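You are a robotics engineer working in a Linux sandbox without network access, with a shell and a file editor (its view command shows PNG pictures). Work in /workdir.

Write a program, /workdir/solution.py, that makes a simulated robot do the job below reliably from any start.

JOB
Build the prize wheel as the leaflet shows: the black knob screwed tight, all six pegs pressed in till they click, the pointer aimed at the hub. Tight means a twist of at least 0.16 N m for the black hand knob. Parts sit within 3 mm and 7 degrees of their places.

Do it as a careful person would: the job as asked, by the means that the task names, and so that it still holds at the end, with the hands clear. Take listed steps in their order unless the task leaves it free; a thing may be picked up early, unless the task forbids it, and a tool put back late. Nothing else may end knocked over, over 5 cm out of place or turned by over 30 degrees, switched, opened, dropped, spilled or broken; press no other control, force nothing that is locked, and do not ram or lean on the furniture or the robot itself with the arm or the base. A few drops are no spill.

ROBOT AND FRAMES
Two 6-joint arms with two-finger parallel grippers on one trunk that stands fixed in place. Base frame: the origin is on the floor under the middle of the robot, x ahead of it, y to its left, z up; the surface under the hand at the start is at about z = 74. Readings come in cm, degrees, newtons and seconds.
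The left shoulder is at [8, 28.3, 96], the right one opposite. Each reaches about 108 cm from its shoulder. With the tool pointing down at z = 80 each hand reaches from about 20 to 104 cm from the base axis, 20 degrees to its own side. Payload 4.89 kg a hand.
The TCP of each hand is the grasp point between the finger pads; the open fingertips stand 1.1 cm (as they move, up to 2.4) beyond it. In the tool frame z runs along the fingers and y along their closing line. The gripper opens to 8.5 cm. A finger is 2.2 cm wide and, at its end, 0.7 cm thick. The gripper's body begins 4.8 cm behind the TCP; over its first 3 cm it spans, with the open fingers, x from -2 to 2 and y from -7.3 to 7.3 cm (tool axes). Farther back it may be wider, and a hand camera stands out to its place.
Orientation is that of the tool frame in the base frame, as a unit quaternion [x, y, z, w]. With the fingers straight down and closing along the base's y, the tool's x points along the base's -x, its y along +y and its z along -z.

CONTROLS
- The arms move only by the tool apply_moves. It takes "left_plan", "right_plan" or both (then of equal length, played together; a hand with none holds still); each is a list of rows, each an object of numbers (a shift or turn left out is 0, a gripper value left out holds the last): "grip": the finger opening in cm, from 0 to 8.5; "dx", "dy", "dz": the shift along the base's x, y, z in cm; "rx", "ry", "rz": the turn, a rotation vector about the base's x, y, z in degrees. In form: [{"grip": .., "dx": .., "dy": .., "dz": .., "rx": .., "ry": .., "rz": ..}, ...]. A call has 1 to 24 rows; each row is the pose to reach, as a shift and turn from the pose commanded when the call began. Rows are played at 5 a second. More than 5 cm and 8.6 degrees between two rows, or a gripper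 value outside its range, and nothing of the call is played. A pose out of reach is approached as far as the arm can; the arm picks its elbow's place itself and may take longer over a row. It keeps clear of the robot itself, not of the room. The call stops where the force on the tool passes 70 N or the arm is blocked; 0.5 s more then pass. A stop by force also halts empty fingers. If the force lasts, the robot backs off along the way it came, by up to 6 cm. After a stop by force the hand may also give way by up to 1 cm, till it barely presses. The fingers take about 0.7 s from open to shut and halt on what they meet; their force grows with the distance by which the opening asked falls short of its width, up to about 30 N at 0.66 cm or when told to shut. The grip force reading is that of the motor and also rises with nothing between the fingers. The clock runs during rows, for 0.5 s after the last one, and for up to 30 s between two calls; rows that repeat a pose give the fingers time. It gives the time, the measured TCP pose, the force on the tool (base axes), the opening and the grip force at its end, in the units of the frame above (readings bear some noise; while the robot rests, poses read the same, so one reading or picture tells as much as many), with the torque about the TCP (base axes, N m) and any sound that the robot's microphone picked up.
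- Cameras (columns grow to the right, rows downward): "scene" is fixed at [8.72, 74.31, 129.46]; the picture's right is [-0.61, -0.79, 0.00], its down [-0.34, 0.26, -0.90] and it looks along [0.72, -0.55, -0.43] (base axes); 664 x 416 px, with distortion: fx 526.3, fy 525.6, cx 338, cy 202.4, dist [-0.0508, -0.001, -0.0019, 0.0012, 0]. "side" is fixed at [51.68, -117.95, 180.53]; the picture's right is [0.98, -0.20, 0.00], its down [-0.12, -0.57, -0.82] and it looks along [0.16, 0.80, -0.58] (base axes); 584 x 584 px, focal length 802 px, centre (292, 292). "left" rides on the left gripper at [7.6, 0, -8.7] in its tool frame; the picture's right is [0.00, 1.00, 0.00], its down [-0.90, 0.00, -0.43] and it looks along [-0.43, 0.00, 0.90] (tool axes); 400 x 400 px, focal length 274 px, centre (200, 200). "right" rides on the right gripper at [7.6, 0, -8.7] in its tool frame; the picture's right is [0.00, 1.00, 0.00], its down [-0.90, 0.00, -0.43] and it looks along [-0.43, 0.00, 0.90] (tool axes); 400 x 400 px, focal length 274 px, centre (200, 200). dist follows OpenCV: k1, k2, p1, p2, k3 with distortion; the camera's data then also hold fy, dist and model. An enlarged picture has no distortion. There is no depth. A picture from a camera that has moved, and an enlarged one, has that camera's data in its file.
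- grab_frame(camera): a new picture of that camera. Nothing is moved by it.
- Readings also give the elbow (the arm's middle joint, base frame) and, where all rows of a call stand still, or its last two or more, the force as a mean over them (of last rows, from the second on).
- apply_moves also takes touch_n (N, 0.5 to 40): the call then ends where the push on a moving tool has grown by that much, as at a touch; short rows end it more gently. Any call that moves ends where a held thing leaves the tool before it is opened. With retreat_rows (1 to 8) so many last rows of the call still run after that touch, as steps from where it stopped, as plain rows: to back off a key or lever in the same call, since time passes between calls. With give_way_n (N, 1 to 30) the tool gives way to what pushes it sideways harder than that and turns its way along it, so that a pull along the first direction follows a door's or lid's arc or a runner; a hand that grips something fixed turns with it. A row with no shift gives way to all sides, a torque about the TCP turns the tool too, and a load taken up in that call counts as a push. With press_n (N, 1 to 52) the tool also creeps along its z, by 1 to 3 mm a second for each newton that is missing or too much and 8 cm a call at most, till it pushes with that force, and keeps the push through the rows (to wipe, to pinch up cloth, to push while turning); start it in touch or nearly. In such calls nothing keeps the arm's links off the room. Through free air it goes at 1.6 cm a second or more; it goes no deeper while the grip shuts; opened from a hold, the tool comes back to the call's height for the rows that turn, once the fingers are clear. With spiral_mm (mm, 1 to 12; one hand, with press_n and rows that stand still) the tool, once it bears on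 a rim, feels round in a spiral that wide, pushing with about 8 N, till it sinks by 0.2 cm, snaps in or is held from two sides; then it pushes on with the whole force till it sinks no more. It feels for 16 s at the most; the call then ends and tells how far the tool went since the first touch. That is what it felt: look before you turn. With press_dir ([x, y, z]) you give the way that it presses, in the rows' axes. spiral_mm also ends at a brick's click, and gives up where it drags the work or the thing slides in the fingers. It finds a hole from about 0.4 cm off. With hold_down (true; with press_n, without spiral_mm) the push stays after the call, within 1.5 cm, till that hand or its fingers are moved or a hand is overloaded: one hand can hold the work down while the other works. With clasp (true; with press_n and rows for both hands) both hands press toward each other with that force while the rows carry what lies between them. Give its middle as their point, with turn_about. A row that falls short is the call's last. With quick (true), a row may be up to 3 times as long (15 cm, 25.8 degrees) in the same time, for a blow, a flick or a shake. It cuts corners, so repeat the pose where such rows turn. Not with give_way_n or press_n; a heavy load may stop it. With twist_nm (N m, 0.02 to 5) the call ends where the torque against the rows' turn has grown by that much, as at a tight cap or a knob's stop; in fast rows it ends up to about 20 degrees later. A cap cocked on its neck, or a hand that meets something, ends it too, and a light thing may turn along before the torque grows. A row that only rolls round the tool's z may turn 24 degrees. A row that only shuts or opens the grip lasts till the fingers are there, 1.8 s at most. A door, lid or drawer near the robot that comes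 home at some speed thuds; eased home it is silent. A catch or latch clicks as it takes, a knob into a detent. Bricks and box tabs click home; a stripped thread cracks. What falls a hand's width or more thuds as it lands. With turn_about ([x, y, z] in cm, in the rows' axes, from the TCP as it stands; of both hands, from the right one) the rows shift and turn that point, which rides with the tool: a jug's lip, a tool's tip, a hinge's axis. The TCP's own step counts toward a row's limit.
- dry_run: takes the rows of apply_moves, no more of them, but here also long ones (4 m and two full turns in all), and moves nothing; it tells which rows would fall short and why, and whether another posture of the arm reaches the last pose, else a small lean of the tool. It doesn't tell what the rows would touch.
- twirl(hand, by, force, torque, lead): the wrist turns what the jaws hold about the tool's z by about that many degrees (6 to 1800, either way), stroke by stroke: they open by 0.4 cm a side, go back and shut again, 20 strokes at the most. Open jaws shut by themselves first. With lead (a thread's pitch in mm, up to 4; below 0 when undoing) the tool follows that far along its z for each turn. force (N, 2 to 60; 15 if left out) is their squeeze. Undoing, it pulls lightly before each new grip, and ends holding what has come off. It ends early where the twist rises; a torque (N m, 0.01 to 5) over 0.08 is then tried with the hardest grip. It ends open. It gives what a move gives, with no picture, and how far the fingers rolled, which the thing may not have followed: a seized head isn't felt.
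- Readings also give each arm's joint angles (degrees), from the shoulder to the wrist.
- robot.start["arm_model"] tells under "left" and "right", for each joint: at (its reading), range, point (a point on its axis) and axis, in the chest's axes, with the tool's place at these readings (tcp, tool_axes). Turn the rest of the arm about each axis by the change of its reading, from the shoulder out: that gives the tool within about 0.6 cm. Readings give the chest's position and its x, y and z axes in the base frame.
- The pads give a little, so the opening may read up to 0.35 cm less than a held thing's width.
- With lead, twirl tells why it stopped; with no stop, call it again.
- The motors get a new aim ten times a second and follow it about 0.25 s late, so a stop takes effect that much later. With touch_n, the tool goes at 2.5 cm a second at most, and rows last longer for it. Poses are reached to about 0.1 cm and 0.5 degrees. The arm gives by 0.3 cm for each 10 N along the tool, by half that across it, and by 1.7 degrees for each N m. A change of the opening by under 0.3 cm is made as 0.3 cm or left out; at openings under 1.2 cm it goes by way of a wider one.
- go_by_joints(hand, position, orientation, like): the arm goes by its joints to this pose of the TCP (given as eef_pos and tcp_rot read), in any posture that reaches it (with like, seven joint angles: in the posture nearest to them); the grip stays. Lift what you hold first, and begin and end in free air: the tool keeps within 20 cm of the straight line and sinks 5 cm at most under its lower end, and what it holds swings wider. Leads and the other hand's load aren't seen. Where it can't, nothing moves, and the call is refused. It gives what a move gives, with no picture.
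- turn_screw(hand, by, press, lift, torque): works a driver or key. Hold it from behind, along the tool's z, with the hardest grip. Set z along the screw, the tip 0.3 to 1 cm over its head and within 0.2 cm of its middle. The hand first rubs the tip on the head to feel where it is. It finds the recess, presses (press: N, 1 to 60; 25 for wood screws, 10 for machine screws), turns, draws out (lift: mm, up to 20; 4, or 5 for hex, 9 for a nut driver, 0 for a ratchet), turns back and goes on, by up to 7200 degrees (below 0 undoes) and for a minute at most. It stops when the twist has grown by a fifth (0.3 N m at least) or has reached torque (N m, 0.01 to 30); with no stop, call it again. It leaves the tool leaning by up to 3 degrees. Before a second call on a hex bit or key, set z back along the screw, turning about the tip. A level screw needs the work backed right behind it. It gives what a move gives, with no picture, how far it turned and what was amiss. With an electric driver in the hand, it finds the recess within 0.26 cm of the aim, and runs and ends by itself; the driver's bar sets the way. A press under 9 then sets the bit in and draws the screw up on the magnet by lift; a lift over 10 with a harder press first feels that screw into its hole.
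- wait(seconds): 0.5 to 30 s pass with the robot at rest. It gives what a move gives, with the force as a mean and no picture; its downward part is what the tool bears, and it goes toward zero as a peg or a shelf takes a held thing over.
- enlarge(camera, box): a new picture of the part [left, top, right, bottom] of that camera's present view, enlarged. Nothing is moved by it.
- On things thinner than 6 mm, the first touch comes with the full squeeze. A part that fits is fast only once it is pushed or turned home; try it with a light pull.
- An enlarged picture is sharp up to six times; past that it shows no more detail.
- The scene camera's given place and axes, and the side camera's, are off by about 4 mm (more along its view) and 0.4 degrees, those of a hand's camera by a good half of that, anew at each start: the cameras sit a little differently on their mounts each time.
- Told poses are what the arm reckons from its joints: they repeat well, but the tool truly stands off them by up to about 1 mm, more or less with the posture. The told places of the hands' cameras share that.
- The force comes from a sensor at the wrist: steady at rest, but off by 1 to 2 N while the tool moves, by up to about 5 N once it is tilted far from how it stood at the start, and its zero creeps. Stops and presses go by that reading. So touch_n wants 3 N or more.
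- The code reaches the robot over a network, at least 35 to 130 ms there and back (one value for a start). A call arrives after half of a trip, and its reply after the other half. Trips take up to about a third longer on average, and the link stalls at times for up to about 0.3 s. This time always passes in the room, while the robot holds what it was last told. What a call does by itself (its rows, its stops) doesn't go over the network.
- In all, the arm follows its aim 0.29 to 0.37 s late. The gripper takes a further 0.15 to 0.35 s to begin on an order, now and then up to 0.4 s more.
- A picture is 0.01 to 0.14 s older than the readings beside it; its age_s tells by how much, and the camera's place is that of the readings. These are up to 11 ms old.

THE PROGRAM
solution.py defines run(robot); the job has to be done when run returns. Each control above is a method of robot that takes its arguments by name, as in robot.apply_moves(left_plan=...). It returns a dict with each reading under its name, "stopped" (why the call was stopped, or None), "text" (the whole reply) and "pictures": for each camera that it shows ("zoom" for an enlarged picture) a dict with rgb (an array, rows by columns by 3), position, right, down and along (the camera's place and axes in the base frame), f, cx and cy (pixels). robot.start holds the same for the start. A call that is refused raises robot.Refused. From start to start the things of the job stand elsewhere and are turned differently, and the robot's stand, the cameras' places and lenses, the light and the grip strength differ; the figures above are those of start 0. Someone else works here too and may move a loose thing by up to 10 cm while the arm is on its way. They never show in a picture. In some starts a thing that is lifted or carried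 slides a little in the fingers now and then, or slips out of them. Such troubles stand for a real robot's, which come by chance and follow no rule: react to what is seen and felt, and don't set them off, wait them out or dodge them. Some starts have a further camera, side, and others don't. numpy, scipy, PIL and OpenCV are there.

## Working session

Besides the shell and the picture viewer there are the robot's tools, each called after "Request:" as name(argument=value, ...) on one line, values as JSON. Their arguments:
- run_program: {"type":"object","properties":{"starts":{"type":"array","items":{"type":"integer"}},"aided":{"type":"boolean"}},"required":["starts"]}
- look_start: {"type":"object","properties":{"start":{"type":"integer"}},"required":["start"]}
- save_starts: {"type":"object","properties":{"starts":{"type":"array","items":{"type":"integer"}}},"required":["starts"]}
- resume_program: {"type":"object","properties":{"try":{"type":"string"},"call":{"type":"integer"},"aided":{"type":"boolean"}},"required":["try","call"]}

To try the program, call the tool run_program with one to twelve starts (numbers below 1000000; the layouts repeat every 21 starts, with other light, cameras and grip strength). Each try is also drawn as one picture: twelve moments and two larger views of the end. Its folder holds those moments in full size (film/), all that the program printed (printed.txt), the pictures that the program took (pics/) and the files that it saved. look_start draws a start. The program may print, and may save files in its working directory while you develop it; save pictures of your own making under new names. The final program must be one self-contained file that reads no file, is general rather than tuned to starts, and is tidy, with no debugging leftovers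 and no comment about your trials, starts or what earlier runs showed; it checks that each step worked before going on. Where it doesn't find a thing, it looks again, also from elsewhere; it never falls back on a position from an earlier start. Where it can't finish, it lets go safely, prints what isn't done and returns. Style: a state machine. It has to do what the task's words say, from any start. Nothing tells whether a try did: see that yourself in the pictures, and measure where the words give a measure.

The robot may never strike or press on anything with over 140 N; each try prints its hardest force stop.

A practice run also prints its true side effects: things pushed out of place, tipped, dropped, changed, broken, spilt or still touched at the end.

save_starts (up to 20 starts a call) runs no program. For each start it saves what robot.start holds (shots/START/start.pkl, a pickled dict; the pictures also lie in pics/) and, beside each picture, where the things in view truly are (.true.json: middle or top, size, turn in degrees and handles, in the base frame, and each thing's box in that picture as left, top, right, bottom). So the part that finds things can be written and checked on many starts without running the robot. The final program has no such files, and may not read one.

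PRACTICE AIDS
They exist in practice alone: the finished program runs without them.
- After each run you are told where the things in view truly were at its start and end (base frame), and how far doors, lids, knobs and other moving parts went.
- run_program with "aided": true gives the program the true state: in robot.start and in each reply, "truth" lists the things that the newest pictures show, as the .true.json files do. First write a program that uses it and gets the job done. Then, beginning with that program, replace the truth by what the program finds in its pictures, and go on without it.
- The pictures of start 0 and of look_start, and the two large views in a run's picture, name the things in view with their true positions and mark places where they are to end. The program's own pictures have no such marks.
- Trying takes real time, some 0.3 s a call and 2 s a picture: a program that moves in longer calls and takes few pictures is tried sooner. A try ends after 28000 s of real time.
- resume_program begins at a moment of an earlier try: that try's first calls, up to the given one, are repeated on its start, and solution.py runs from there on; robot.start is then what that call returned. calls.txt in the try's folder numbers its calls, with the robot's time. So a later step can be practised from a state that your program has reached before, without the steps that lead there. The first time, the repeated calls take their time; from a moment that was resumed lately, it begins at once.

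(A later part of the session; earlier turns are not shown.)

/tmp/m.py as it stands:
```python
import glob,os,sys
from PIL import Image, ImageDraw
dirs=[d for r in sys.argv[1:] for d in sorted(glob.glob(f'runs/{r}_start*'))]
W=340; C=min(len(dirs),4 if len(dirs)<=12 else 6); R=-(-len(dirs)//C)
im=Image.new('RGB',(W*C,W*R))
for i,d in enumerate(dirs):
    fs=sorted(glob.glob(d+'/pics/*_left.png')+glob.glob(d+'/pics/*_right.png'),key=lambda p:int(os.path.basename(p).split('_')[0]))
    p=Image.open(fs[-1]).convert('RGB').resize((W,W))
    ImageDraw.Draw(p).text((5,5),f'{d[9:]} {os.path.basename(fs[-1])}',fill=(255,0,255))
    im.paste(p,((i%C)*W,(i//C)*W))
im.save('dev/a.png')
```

Request:
run_program(starts=[420012,420013,420014,420015,420016,420017,420018,420019,420020])

```text
start 420012: the program ran to its end; ended at 817 s after 378 calls; force stops 0; side effects: none; picture: runs/081_start420012/film.png
truly, at the start (base frame, cm): walnut wheel base middle [86.3, 19.0, 77.6], turned -83.0 degrees; white bearing disc middle [69.2, 18.9, 74.4], turned -126.0 degrees; rainbow wheel middle [85.6, 51.1, 75.4], turned -43.0 degrees; thick brass washer middle [88.5, -11.5, 76.3], turned -90.0 degrees; square pointer post middle [88.5, -1.3, 77.3], turned -90.0 degrees; red pointer middle [88.0, -6.9, 76.6], turned 1.0 degrees; white wheel peg middle [71.2, -3.4, 76.2], turned -90.0 degrees; white wheel peg middle [75.8, -3.4, 76.2], turned -90.0 degrees; white wheel peg middle [71.2, -8.0, 76.2], turned -90.0 degrees; white wheel peg middle [75.8, -8.0, 76.2], turned -90.0 degrees; white wheel peg middle [71.2, -12.6, 76.2], turned -90.0 degrees; white wheel peg middle [75.8, -12.6, 76.2], turned -90.0 degrees; black hand knob middle [70.9, 10.3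, 75.3], turned -14.0 degrees
truly, at the end (base frame, cm): walnut wheel base middle [86.3, 18.9, 77.6], turned -83.0 degrees; white bearing disc middle [86.1, 20.8, 76.4], turned -118.0 degrees; rainbow wheel middle [86.1, 20.8, 78.2], turned -82.0 degrees; thick brass washer middle [86.1, 20.8, 79.8], turned -37.0 degrees; square pointer post middle [87.6, 9.7, 77.2], turned -172.0 degrees; red pointer middle [87.5, 10.0, 79.1], turned -82.0 degrees; white wheel peg middle [87.2, 13.5, 78.4], turned -83.0 degrees; white wheel peg middle [85.1, 28.1, 78.4], turned -75.0 degrees; white wheel peg middle [80.3, 16.3, 78.4], turned -68.0 degrees; white wheel peg middle [79.3, 23.6, 78.4], turned -67.0 degrees; white wheel peg middle [92.0, 25.4, 78.4], turned -66.0 degrees; white wheel peg middle [93.0, 18.0, 78.4], turned -90.0 degrees; black hand knob middle [86.1, 20.8, 81.5], turned -26.0 degrees; gold ball finial middle [68.5, 67.0, 75.1], turned -90.0 degrees
the prize wheel is built: the knob bore 0.28 N m, 6 pegs were heard to click

start 420013: the program ran to its end; ended at 825 s after 404 calls; force stops 0; side effects: none; picture: runs/081_start420013/film.png
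truly, at the start (base frame, cm): walnut wheel base middle [87.5, 19.0, 77.6], turned -93.0 degrees; white bearing disc middle [69.1, 22.5, 74.4], turned -53.0 degrees; rainbow wheel middle [87.8, 47.2, 75.4], turned -100.0 degrees; thick brass washer middle [93.5, -16.5, 76.3], turned -90.0 degrees; square pointer post middle [93.5, -6.3, 77.3], turned -90.0 degrees; red pointer middle [93.5, -11.7, 76.6], turned -2.0 degrees; white wheel peg middle [76.2, -8.4, 76.2], turned -90.0 degrees; white wheel peg middle [80.8, -8.4, 76.2], turned -90.0 degrees; white wheel peg middle [76.2, -13.0, 76.2], turned -90.0 degrees; white wheel peg middle [80.8, -13.0, 76.2], turned -90.0 degrees; white wheel peg middle [76.2, -17.6, 76.2], turned -90.0 degrees; white wheel peg middle [80.8, -17.6, 76.2], turned -90.0 degrees; black hand knob middle [79.8, -1.2, 75.3], turned 136.0 degrees
truly, at the end (base frame, cm): walnut wheel base middle [87.5, 19.0, 77.6], turned -95.0 degrees; white bearing disc middle [87.7, 20.8, 76.4], turned -56.0 degrees; rainbow wheel middle [87.7, 20.9, 78.2], turned -94.0 degrees; thick brass washer middle [87.7, 20.9, 79.8], turned -124.0 degrees; square pointer post middle [86.7, 9.7, 77.2], turned -5.0 degrees; red pointer middle [86.8, 10.0, 79.1], turned -95.0 degrees; white wheel peg middle [87.1, 13.5, 78.4], turned -65.0 degrees; white wheel peg middle [88.2, 28.2, 78.4], turned -64.0 degrees; white wheel peg middle [94.3, 24.1, 78.4], turned -64.0 degrees; white wheel peg middle [81.0, 17.7, 78.4], turned -65.0 degrees; white wheel peg middle [93.8, 16.7, 78.4], turned -66.0 degrees; white wheel peg middle [81.6, 25.0, 78.4], turned -64.0 degrees; black hand knob middle [87.6, 20.9, 81.5], turned 153.0 degrees; gold ball finial middle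 [73.5, 62.0, 75.1], turned -90.0 degrees; gold ball finial middle [73.5, 67.5, 75.1], turned -90.0 degrees
the prize wheel is built: the knob bore 0.25 N m, 6 pegs were heard to click

start 420014: the program ran to its end; ended at 859 s after 402 calls; force stops 0; side effects: none; picture: runs/081_start420014/film.png
truly, at the start (base frame, cm): walnut wheel base middle [85.9, 5.5, 77.6], turned 6.0 degrees; white bearing disc middle [84.3, 22.5, 74.4], turned -14.0 degrees; rainbow wheel middle [87.4, 40.6, 75.4], turned 83.0 degrees; thick brass washer middle [89.1, -22.6, 76.3], turned -36.0 degrees; square pointer post middle [88.5, -11.3, 77.3], turned -90.0 degrees; red pointer middle [88.8, -16.8, 76.6], turned 5.0 degrees; white wheel peg middle [71.2, -13.4, 76.2], turned -90.0 degrees; white wheel peg middle [75.8, -13.4, 76.2], turned -90.0 degrees; white wheel peg middle [71.2, -18.0, 76.2], turned -90.0 degrees; white wheel peg middle [75.8, -18.0, 76.2], turned -90.0 degrees; white wheel peg middle [71.2, -22.6, 76.2], turned -90.0 degrees; white wheel peg middle [75.8, -22.6, 76.2], turned -90.0 degrees; black hand knob middle [65.1, 11.1, 75.3], turned 40.0 degrees
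truly, at the end (base frame, cm): walnut wheel base middle [85.9, 5.5, 77.6], turned 6.0 degrees; white bearing disc middle [84.0, 5.3, 76.4], turned -21.0 degrees; rainbow wheel middle [84.0, 5.3, 78.2], turned 5.0 degrees; thick brass washer middle [84.0, 5.3, 79.8], turned -60.0 degrees; square pointer post middle [95.1, 6.5, 77.2], turned -84.0 degrees; red pointer middle [94.8, 6.5, 79.1], turned 6.0 degrees; white wheel peg middle [87.1, 12.0, 78.4], turned -82.0 degrees; white wheel peg middle [91.3, 5.9, 78.4], turned -85.0 degrees; white wheel peg middle [80.8, -1.4, 78.4], turned -86.0 degrees; white wheel peg middle [88.2, -0.8, 78.4], turned -86.0 degrees; white wheel peg middle [79.7, 11.3, 78.4], turned -55.0 degrees; white wheel peg middle [76.6, 4.7, 78.4], turned -47.0 degrees; black hand knob middle [84.0, 5.3, 81.5], turned 74.0 degrees; orange candy cup middle [77.5, 60.0, 75.7], turned -90.0 degrees
the prize wheel is built: the knob bore 0.29 N m, 6 pegs were heard to click

start 420015: the program ran to its end; ended at 849 s after 393 calls; force stops 0; side effects: none; picture: runs/081_start420015/film.png
truly, at the start (base frame, cm): walnut wheel base middle [81.4, 5.9, 77.6], turned -94.0 degrees; white bearing disc middle [65.0, 37.0, 74.4], turned -177.0 degrees; rainbow wheel middle [81.2, 31.9, 75.4], turned 98.0 degrees; thick brass washer middle [88.5, -21.5, 76.3], turned -90.0 degrees; square pointer post middle [88.5, -11.3, 77.3], turned -90.0 degrees; red pointer middle [88.7, -16.4, 76.6], turned 4.0 degrees; white wheel peg middle [71.2, -13.4, 76.2], turned -90.0 degrees; white wheel peg middle [75.8, -13.4, 76.2], turned -90.0 degrees; white wheel peg middle [71.2, -18.0, 76.2], turned -90.0 degrees; white wheel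 peg middle [75.8, -18.0, 76.2], turned -90.0 degrees; white wheel peg middle [71.2, -22.6, 76.2], turned -90.0 degrees; white wheel peg middle [75.8, -22.6, 76.2], turned -90.0 degrees; black hand knob middle [65.7, 9.2, 75.3], turned -167.0 degrees; gold ball finial middle [68.5, 57.0, 75.1], turned -90.0 degrees
truly, at the end (base frame, cm): walnut wheel base middle [81.4, 5.8, 77.6], turned -94.0 degrees; white bearing disc middle [81.6, 7.7, 76.4], turned 149.0 degrees; rainbow wheel middle [81.6, 7.7, 78.2], turned -96.0 degrees; thick brass washer middle [81.6, 7.7, 79.8], turned -126.0 degrees; square pointer post middle [80.8, -3.5, 77.2], turned -4.0 degrees; red pointer middle [80.8, -3.1, 79.1], turned -94.0 degrees; white wheel peg middle [87.6, 3.3, 78.4], turned -69.0 degrees; white wheel peg middle [88.4, 10.7, 78.4], turned -68.0 degrees; white wheel peg middle [82.4, 15.0, 78.4], turned -53.0 degrees; white wheel peg middle [80.8, 0.3, 78.4], turned -69.0 degrees; white wheel peg middle [75.6, 12.1, 78.4], turned -59.0 degrees; white wheel peg middle [74.8, 4.7, 78.4], turned -62.0 degrees; black hand knob middle [81.6, 7.7, 81.5], turned -147.0 degrees; gold ball finial middle [68.5, 57.0, 75.1], turned -90.0 degrees; gold ball finial middle [68.5, 62.5, 75.1], turned -90.0 degrees; candy chalkboard middle [68.5, 71.3, 78.4], turned -90.0 degrees
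the prize wheel is built: the knob bore 0.26 N m, 6 pegs were heard to click

start 420016: the program ran to its end; ended at 780 s after 382 calls; force stops 0; side effects: none; picture: runs/081_start420016/film.png
truly, at the start (base frame, cm): walnut wheel base middle [88.8, 17.6, 77.6], turned -94.0 degrees; white bearing disc middle [67.1, 29.2, 74.4], turned -144.0 degrees; rainbow wheel middle [88.9, 45.4, 75.4], turned 171.0 degrees; thick brass washer middle [87.9, -11.2, 76.3], turned 6.0 degrees; square pointer post middle [88.5, -1.3, 77.3], turned -90.0 degrees; red pointer middle [88.1, -6.5, 76.6], turned 0.0 degrees; white wheel peg middle [71.2, -3.4, 76.2], turned -90.0 degrees; white wheel peg middle [75.8, -3.4, 76.2], turned -90.0 degrees; white wheel peg middle [71.2, -8.0, 76.2], turned -90.0 degrees; white wheel peg middle [75.8, -8.0, 76.2], turned -90.0 degrees; white wheel peg middle [71.2, -12.6, 76.2], turned -90.0 degrees; white wheel peg middle [75.8, -12.6, 76.2], turned -90.0 degrees; black hand knob middle [73.8, 20.9, 75.3], turned 32.0 degrees
truly, at the end (base frame, cm): walnut wheel base middle [88.7, 17.3, 77.6], turned -95.0 degrees; white bearing disc middle [88.9, 19.2, 76.4], turned -149.0 degrees; rainbow wheel middle [88.9, 19.2, 78.2], turned -95.0 degrees; thick brass washer middle [88.9, 19.2, 79.8], turned 61.0 degrees; square pointer post middle [87.9, 8.1, 77.2], turned 176.0 degrees; red pointer middle [87.9, 8.4, 79.1], turned -95.0 degrees; white wheel peg middle [89.5, 26.6, 78.4], turned -65.0 degrees; white wheel peg middle [95.6, 22.4, 78.4], turned -43.0 degrees; white wheel peg middle [82.8, 23.4, 78.4], turned -65.0 degrees; white wheel peg middle [88.3, 11.8, 78.4], turned -66.0 degrees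; white wheel peg middle [82.2, 16.1, 78.4], turned -51.0 degrees; white wheel peg middle [95.0, 15.0, 78.4], turned -65.0 degrees; black hand knob middle [88.9, 19.2, 81.5], turned 31.0 degrees; gold ball finial middle [68.5, 67.0, 75.1], turned -90.0 degrees; gold ball finial middle [68.5, 72.5, 75.1], turned -90.0 degrees
the prize wheel is built: the knob bore 0.27 N m, 6 pegs were heard to click

start 420017: the program ran to its end; ended at 970 s after 451 calls; force stops 0; side effects: none; picture: runs/081_start420017/film.png
truly, at the start (base frame, cm): walnut wheel base middle [90.2, 10.2, 77.6], turned -73.0 degrees; white bearing disc middle [71.2, 22.1, 74.4], turned -177.0 degrees; rainbow wheel middle [88.5, 38.4, 75.4], turned -23.0 degrees; thick brass washer middle [93.5, -21.5, 76.3], turned -90.0 degrees; square pointer post middle [93.5, -11.3, 77.3], turned -90.0 degrees; red pointer middle [93.1, -16.5, 76.6], turned 0.0 degrees; white wheel peg middle [76.2, -13.4, 76.2], turned -90.0 degrees; white wheel peg middle [80.8, -13.4, 76.2], turned -90.0 degrees; white wheel peg middle [76.2, -18.0, 76.2], turned -90.0 degrees; white wheel peg middle [80.8, -18.0, 76.2], turned -90.0 degrees; white wheel peg middle [76.2, -22.6, 76.2], turned -90.0 degrees; white wheel peg middle [80.8, -22.6, 76.2], turned -90.0 degrees; black hand knob middle [69.2, -6.0, 75.3], turned 26.0 degrees
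truly, at the end (base frame, cm): walnut wheel base middle [90.1, 10.2, 77.6], turned -76.0 degrees; white bearing disc middle [89.7, 12.0, 76.4], turned 167.0 degrees; rainbow wheel middle [89.7, 12.0, 78.2], turned -79.0 degrees; thick brass washer middle [89.7, 12.0, 79.8], turned -20.0 degrees; square pointer post middle [92.4, 1.2, 77.2], turned -166.0 degrees; red pointer middle [92.3, 1.5, 79.1], turned -76.0 degrees; white wheel peg middle [96.7, 9.6, 78.4], turned -80.0 degrees; white wheel peg middle [91.1, 4.8, 78.4], turned -95.0 degrees; white wheel peg middle [95.3, 16.9, 78.4], turned -63.0 degrees; white wheel peg middle [82.7, 14.4, 78.4], turned -80.0 degrees; white wheel peg middle [88.3, 19.3, 78.4], turned -63.0 degrees; white wheel peg middle [84.1, 7.2, 78.4], turned -64.0 degrees; black hand knob middle [89.6, 12.0, 81.5], turned 55.0 degrees; gold ball finial middle [73.5, 57.0, 75.1], turned -90.0 degrees; gold ball finial middle [73.5, 62.5, 75.1], turned -90.0 degrees; candy chalkboard middle [73.5, 71.3, 78.4], turned -90.0 degrees
the prize wheel is built: the knob bore 0.26 N m, 6 pegs were heard to click

start 420018: the program ran to its end; ended at 848 s after 431 calls; force stops 0; side effects: none; picture: runs/081_start420018/film.png
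truly, at the start (base frame, cm): walnut wheel base middle [86.0, 13.9, 77.6], turned -5.0 degrees; white bearing disc middle [70.1, 30.7, 74.4], turned -58.0 degrees; rainbow wheel middle [87.8, 41.1, 75.4], turned -113.0 degrees; thick brass washer middle [88.5, -11.5, 76.3], turned -90.0 degrees; square pointer post middle [88.5, -1.3, 77.3], turned -90.0 degrees; red pointer middle [88.1, -6.5, 76.6], turned 0.0 degrees; white wheel peg middle [71.2, -3.4, 76.2], turned -90.0 degrees; white wheel peg middle [75.8, -3.4, 76.2], turned -90.0 degrees; white wheel peg middle [71.2, -8.0, 76.2], turned -90.0 degrees; white wheel peg middle [75.8, -8.0, 76.2], turned -90.0 degrees; white wheel peg middle [71.2, -12.6, 76.2], turned -90.0 degrees; white wheel peg middle [75.8, -12.6, 76.2], turned -90.0 degrees; black hand knob middle [65.6, 7.1, 75.3], turned -10.0 degrees
truly, at the end (base frame, cm): walnut wheel base middle [85.9, 13.9, 77.6], turned -5.0 degrees; white bearing disc middle [84.0, 14.0, 76.4], turned -64.0 degrees; rainbow wheel middle [84.0, 14.0, 78.2], turned -6.0 degrees; thick brass washer middle [84.0, 14.0, 79.8], turned -111.0 degrees; square pointer post middle [95.1, 13.0, 77.2], turned -95.0 degrees; red pointer middle [94.8, 13.1, 79.1], turned -5.0 degrees; white wheel peg middle [88.3, 20.1, 78.4], turned -64.0 degrees; white wheel peg middle [79.7, 8.0, 78.4], turned -51.0 degrees; white wheel peg middle [81.0, 20.8, 78.4], turned -65.0 degrees; white wheel peg middle [76.7, 14.8, 78.4], turned -66.0 degrees; white wheel peg middle [87.1, 7.3, 78.4], turned -66.0 degrees; white wheel peg middle [91.4, 13.3, 78.4], turned -66.0 degrees; black hand knob middle [84.0, 14.1, 81.5], turned 2.0 degrees; gold ball finial middle [68.5, 67.0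, 75.1], turned -90.0 degrees; gold ball finial middle [68.5, 72.5, 75.1], turned -90.0 degrees
feel: the peg does not go in
the prize wheel is built: the knob bore 0.27 N m, 6 pegs were heard to click

start 420019: the program ran to its end; ended at 1057 s after 506 calls; force stops 0; side effects: none; picture: runs/081_start420019/film.png
truly, at the start (base frame, cm): walnut wheel base middle [83.6, 8.2, 77.6], turned -92.0 degrees; white bearing disc middle [66.3, 15.8, 74.4], turned -151.0 degrees; rainbow wheel middle [79.4, 40.1, 75.4], turned 140.0 degrees; thick brass washer middle [83.5, -21.5, 76.3], turned -90.0 degrees; square pointer post middle [83.5, -11.3, 77.3], turned -90.0 degrees; red pointer middle [83.9, -16.4, 76.6], turned 4.0 degrees; white wheel peg middle [66.2, -13.4, 76.2], turned -90.0 degrees; white wheel peg middle [70.8, -13.4, 76.2], turned -90.0 degrees; white wheel peg middle [66.2, -18.0, 76.2], turned -90.0 degrees; white wheel peg middle [70.8, -18.0, 76.2], turned -90.0 degrees; white wheel peg middle [66.2, -22.6, 76.2], turned -90.0 degrees; white wheel peg middle [70.8, -22.6, 76.2], turned -90.0 degrees; black hand knob middle [66.1, 5.1, 75.3], turned -16.0 degrees; gold ball finial middle [63.5, 57.0, 75.1], turned -90.0 degrees; orange candy cup middle [72.5, 60.0, 75.7], turned -90.0 degrees; gold ball finial middle [63.5, 62.5, 75.1], turned -90.0 degrees
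truly, at the end (base frame, cm): walnut wheel base middle [83.5, 8.2, 77.6], turned -93.0 degrees; white bearing disc middle [83.7, 10.1, 76.4], turned -154.0 degrees; rainbow wheel middle [83.6, 10.0, 78.2], turned -93.0 degrees; thick brass washer middle [83.6, 10.0, 79.8], turned -93.0 degrees; square pointer post middle [83.1, -1.1, 77.2], turned -3.0 degrees; red pointer middle [83.1, -0.8, 79.1], turned -92.0 degrees; white wheel peg middle [89.9, 6.0, 78.4], turned -79.0 degrees; white wheel peg middle [84.0, 17.4, 78.4], turned -62.0 degrees; white wheel peg middle [90.2, 13.4, 78.4], turned -63.0 degrees; white wheel peg middle [77.4, 14.1, 78.4], turned -63.0 degrees; white wheel peg middle [83.3, 2.7, 78.4], turned 148.0 degrees; white wheel peg middle [77.1, 6.7, 78.4], turned -61.0 degrees; black hand knob middle [83.6, 10.1, 81.5], turned -24.0 degrees; gold ball finial middle [63.5, 57.0, 75.1], turned -90.0 degrees; gold ball finial middle [63.5, 62.5, 75.1], turned -90.0 degrees; candy chalkboard middle [63.5, 71.3, 78.4], turned -90.0 degrees
aim: the peg slipped out of the fingers
the prize wheel is built: the knob bore 0.27 N m, 6 pegs were heard to click

start 420020: the program ran to its end; ended at 884 s after 414 calls; force stops 0; side effects: none; picture: runs/081_start420020/film.png
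truly, at the start (base frame, cm): walnut wheel base middle [84.3, 5.2, 77.6], turned -92.0 degrees; white bearing disc middle [66.3, 11.5, 74.4], turned 89.0 degrees; rainbow wheel middle [80.1, 31.4, 75.4], turned -162.0 degrees; thick brass washer middle [88.5, -21.5, 76.3], turned -90.0 degrees; square pointer post middle [88.5, -11.3, 77.3], turned -90.0 degrees; red pointer middle [88.7, -16.9, 76.6], turned 2.0 degrees; white wheel peg middle [71.2, -13.4, 76.2], turned -90.0 degrees; white wheel peg middle [75.8, -13.4, 76.2], turned -90.0 degrees; white wheel peg middle [71.2, -18.0, 76.2], turned -90.0 degrees; white wheel peg middle [75.8, -18.0, 76.2], turned -90.0 degrees; white wheel peg middle [71.2, -22.6, 76.2], turned -90.0 degrees; white wheel peg middle [75.8, -22.6, 76.2], turned -90.0 degrees; black hand knob middle [66.6, -5.5, 75.3], turned -110.0 degrees
truly, at the end (base frame, cm): walnut wheel base middle [84.3, 5.2, 77.6], turned -92.0 degrees; white bearing disc middle [84.4, 7.1, 76.4], turned 88.0 degrees; rainbow wheel middle [84.4, 7.1, 78.2], turned -92.0 degrees; thick brass washer middle [84.4, 7.1, 79.8], turned -107.0 degrees; square pointer post middle [83.9, -4.1, 77.2], turned -2.0 degrees; red pointer middle [83.9, -3.8, 79.1], turned -91.0 degrees; white wheel peg middle [77.8, 3.6, 78.4], turned -78.0 degrees; white wheel peg middle [84.6, 14.5, 78.4], turned -77.0 degrees; white wheel peg middle [90.9, 10.5, 78.4], turned -62.0 degrees; white wheel peg middle [84.1, -0.3, 78.4], turned -78.0 degrees; white wheel peg middle [90.6, 3.1, 78.4], turned -63.0 degrees; white wheel peg middle [78.1, 11.0, 78.4], turned -77.0 degrees; black hand knob middle [84.3, 7.1, 81.5], turned -84.0 degrees; gold ball finial middle [68.5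, 57.0, 75.1], turned -90.0 degrees; gold ball finial middle [68.5, 62.5, 75.1], turned -90.0 degrees; candy chalkboard middle [68.5, 71.3, 78.4], turned -90.0 degrees
pick: the wheel is not where it was
the prize wheel is built: the knob bore 0.26 N m, 6 pegs were heard to click
```

```bash
cd /workdir; python3 /tmp/m.py 080 081; cmp solution.py dev/final_072.py && echo same
```

```text
same
```

View /workdir/dev/a.png

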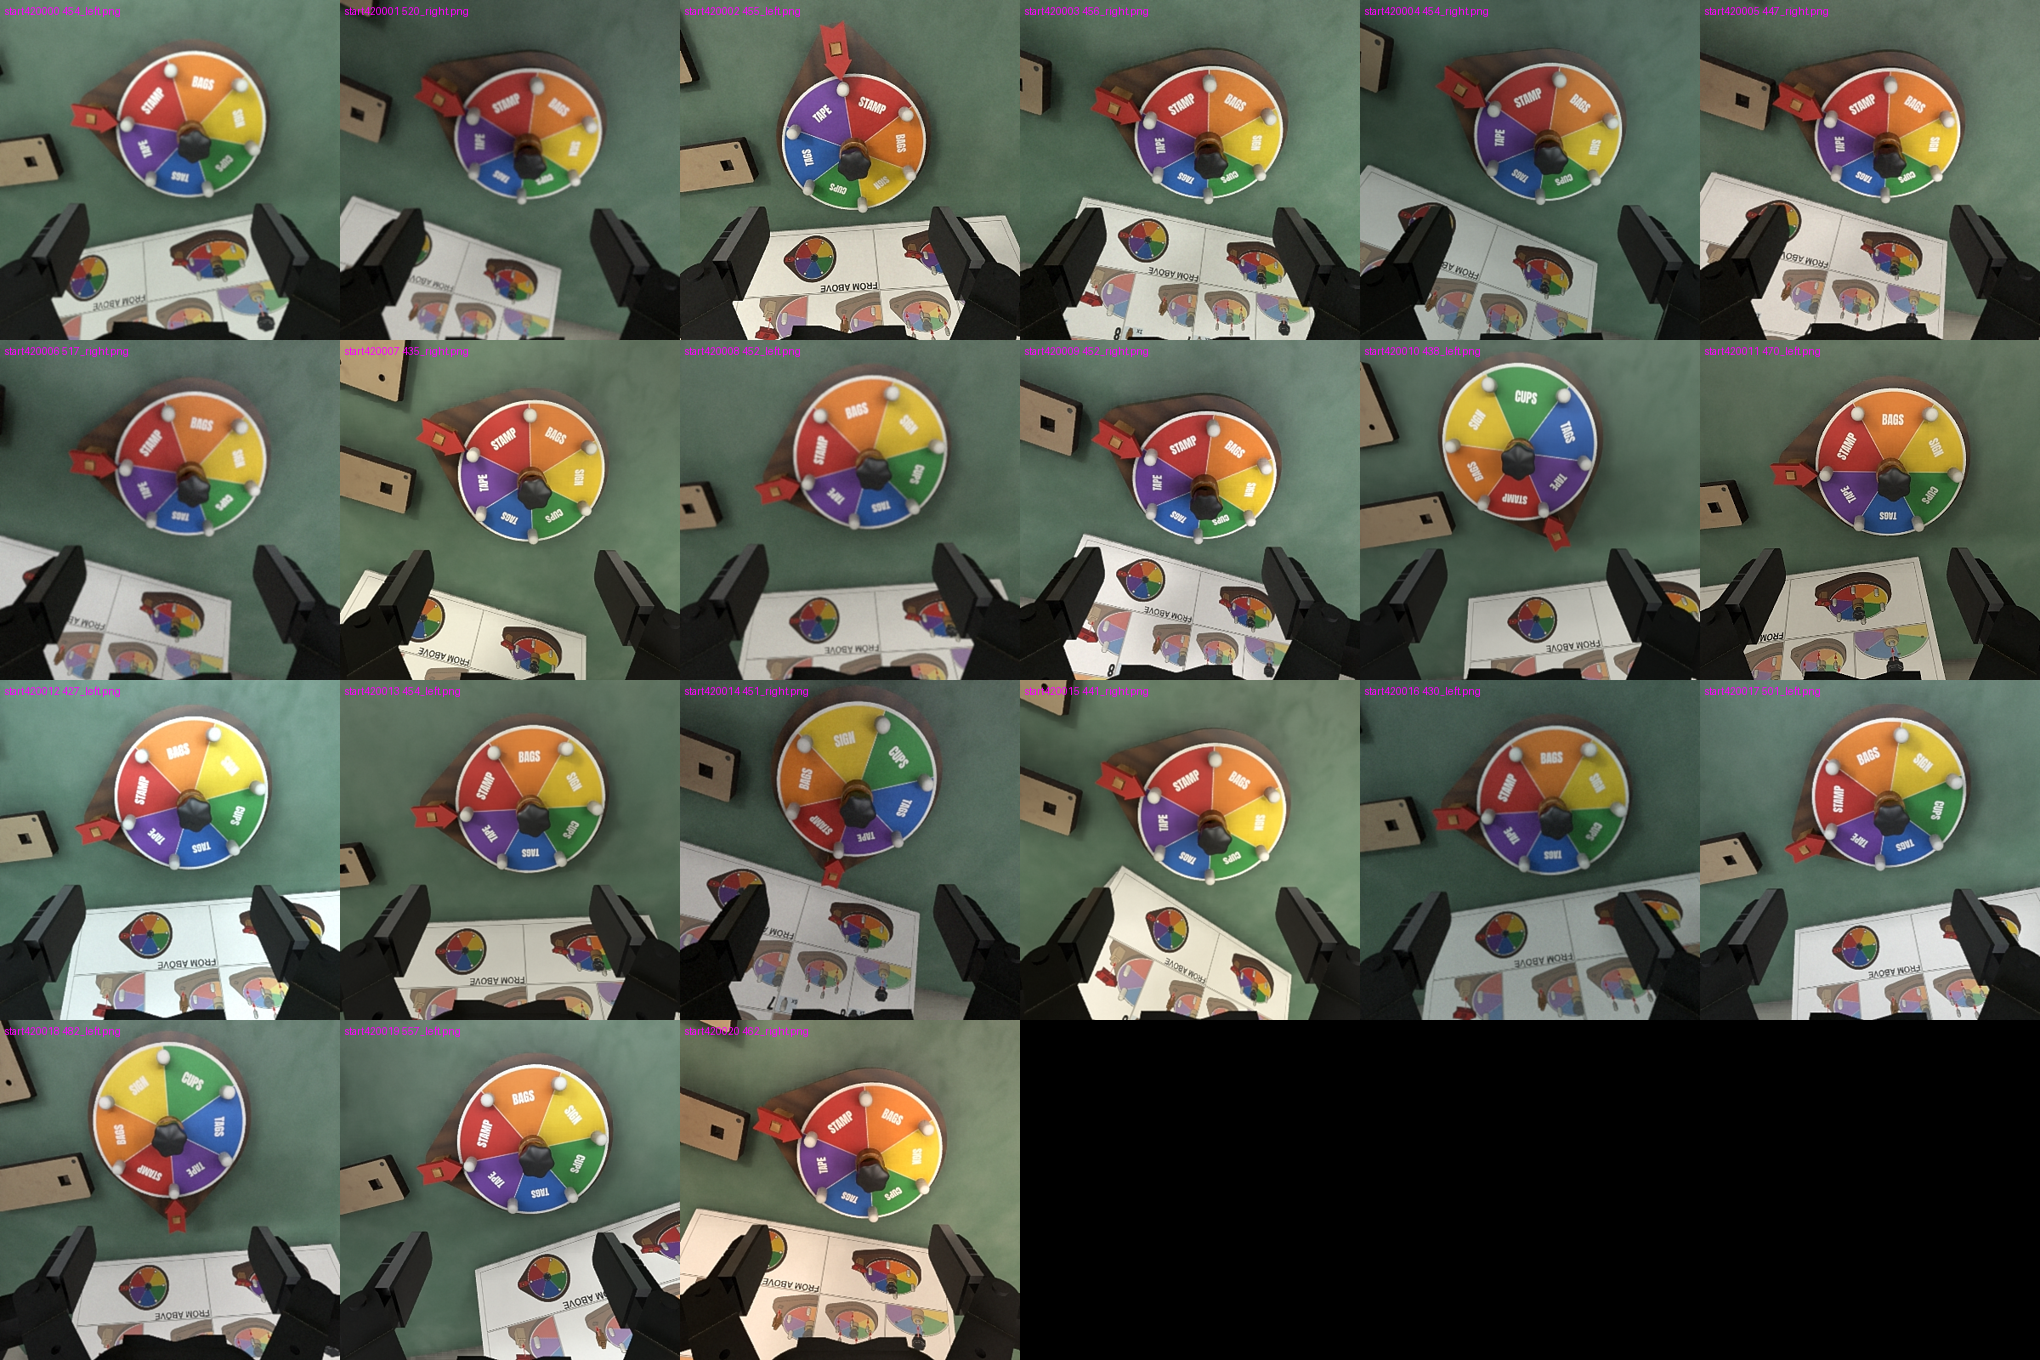

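```bash
cd /workdir; for r in 072 073 080 081; do for d in runs/${r}_start*; do cmp -s $d/solution.py solution.py || echo DIFF $d; done; done
ls -d runs/{072,073,080,081}_start* | wc -l
for p in "slipped" "does not go in" "not where it was" "did not get hold" "not done" "6 pegs were heard"; do echo "$p: tries $(grep -l "$p" runs/{072,073,080,081}_start*/printed.txt | wc -l), events $(cat runs/{072,073,080,081}_start*/printed.txt | grep -c "$p")"; done
cat runs/{072,073,080,081}_start*/printed.txt | grep -o "bore [0-9.]*" | sort | uniq -c
grep -nE "open\(|truth|pickle|imwrite|TODO|debug" solution.py; tail -4 solution.py
```

```text
42
slipped: tries 5, events 6
does not go in: tries 5, events 5
not where it was: tries 7, events 7
did not get hold: tries 1, events 1
not done: tries 0, events 0
6 pegs were heard: tries 42, events 42
      8 bore 0.25
     13 bore 0.26
     10 bore 0.27
      5 bore 0.28
      5 bore 0.29
      1 bore 0.31


def run(robot):
    Job(robot).run()
```

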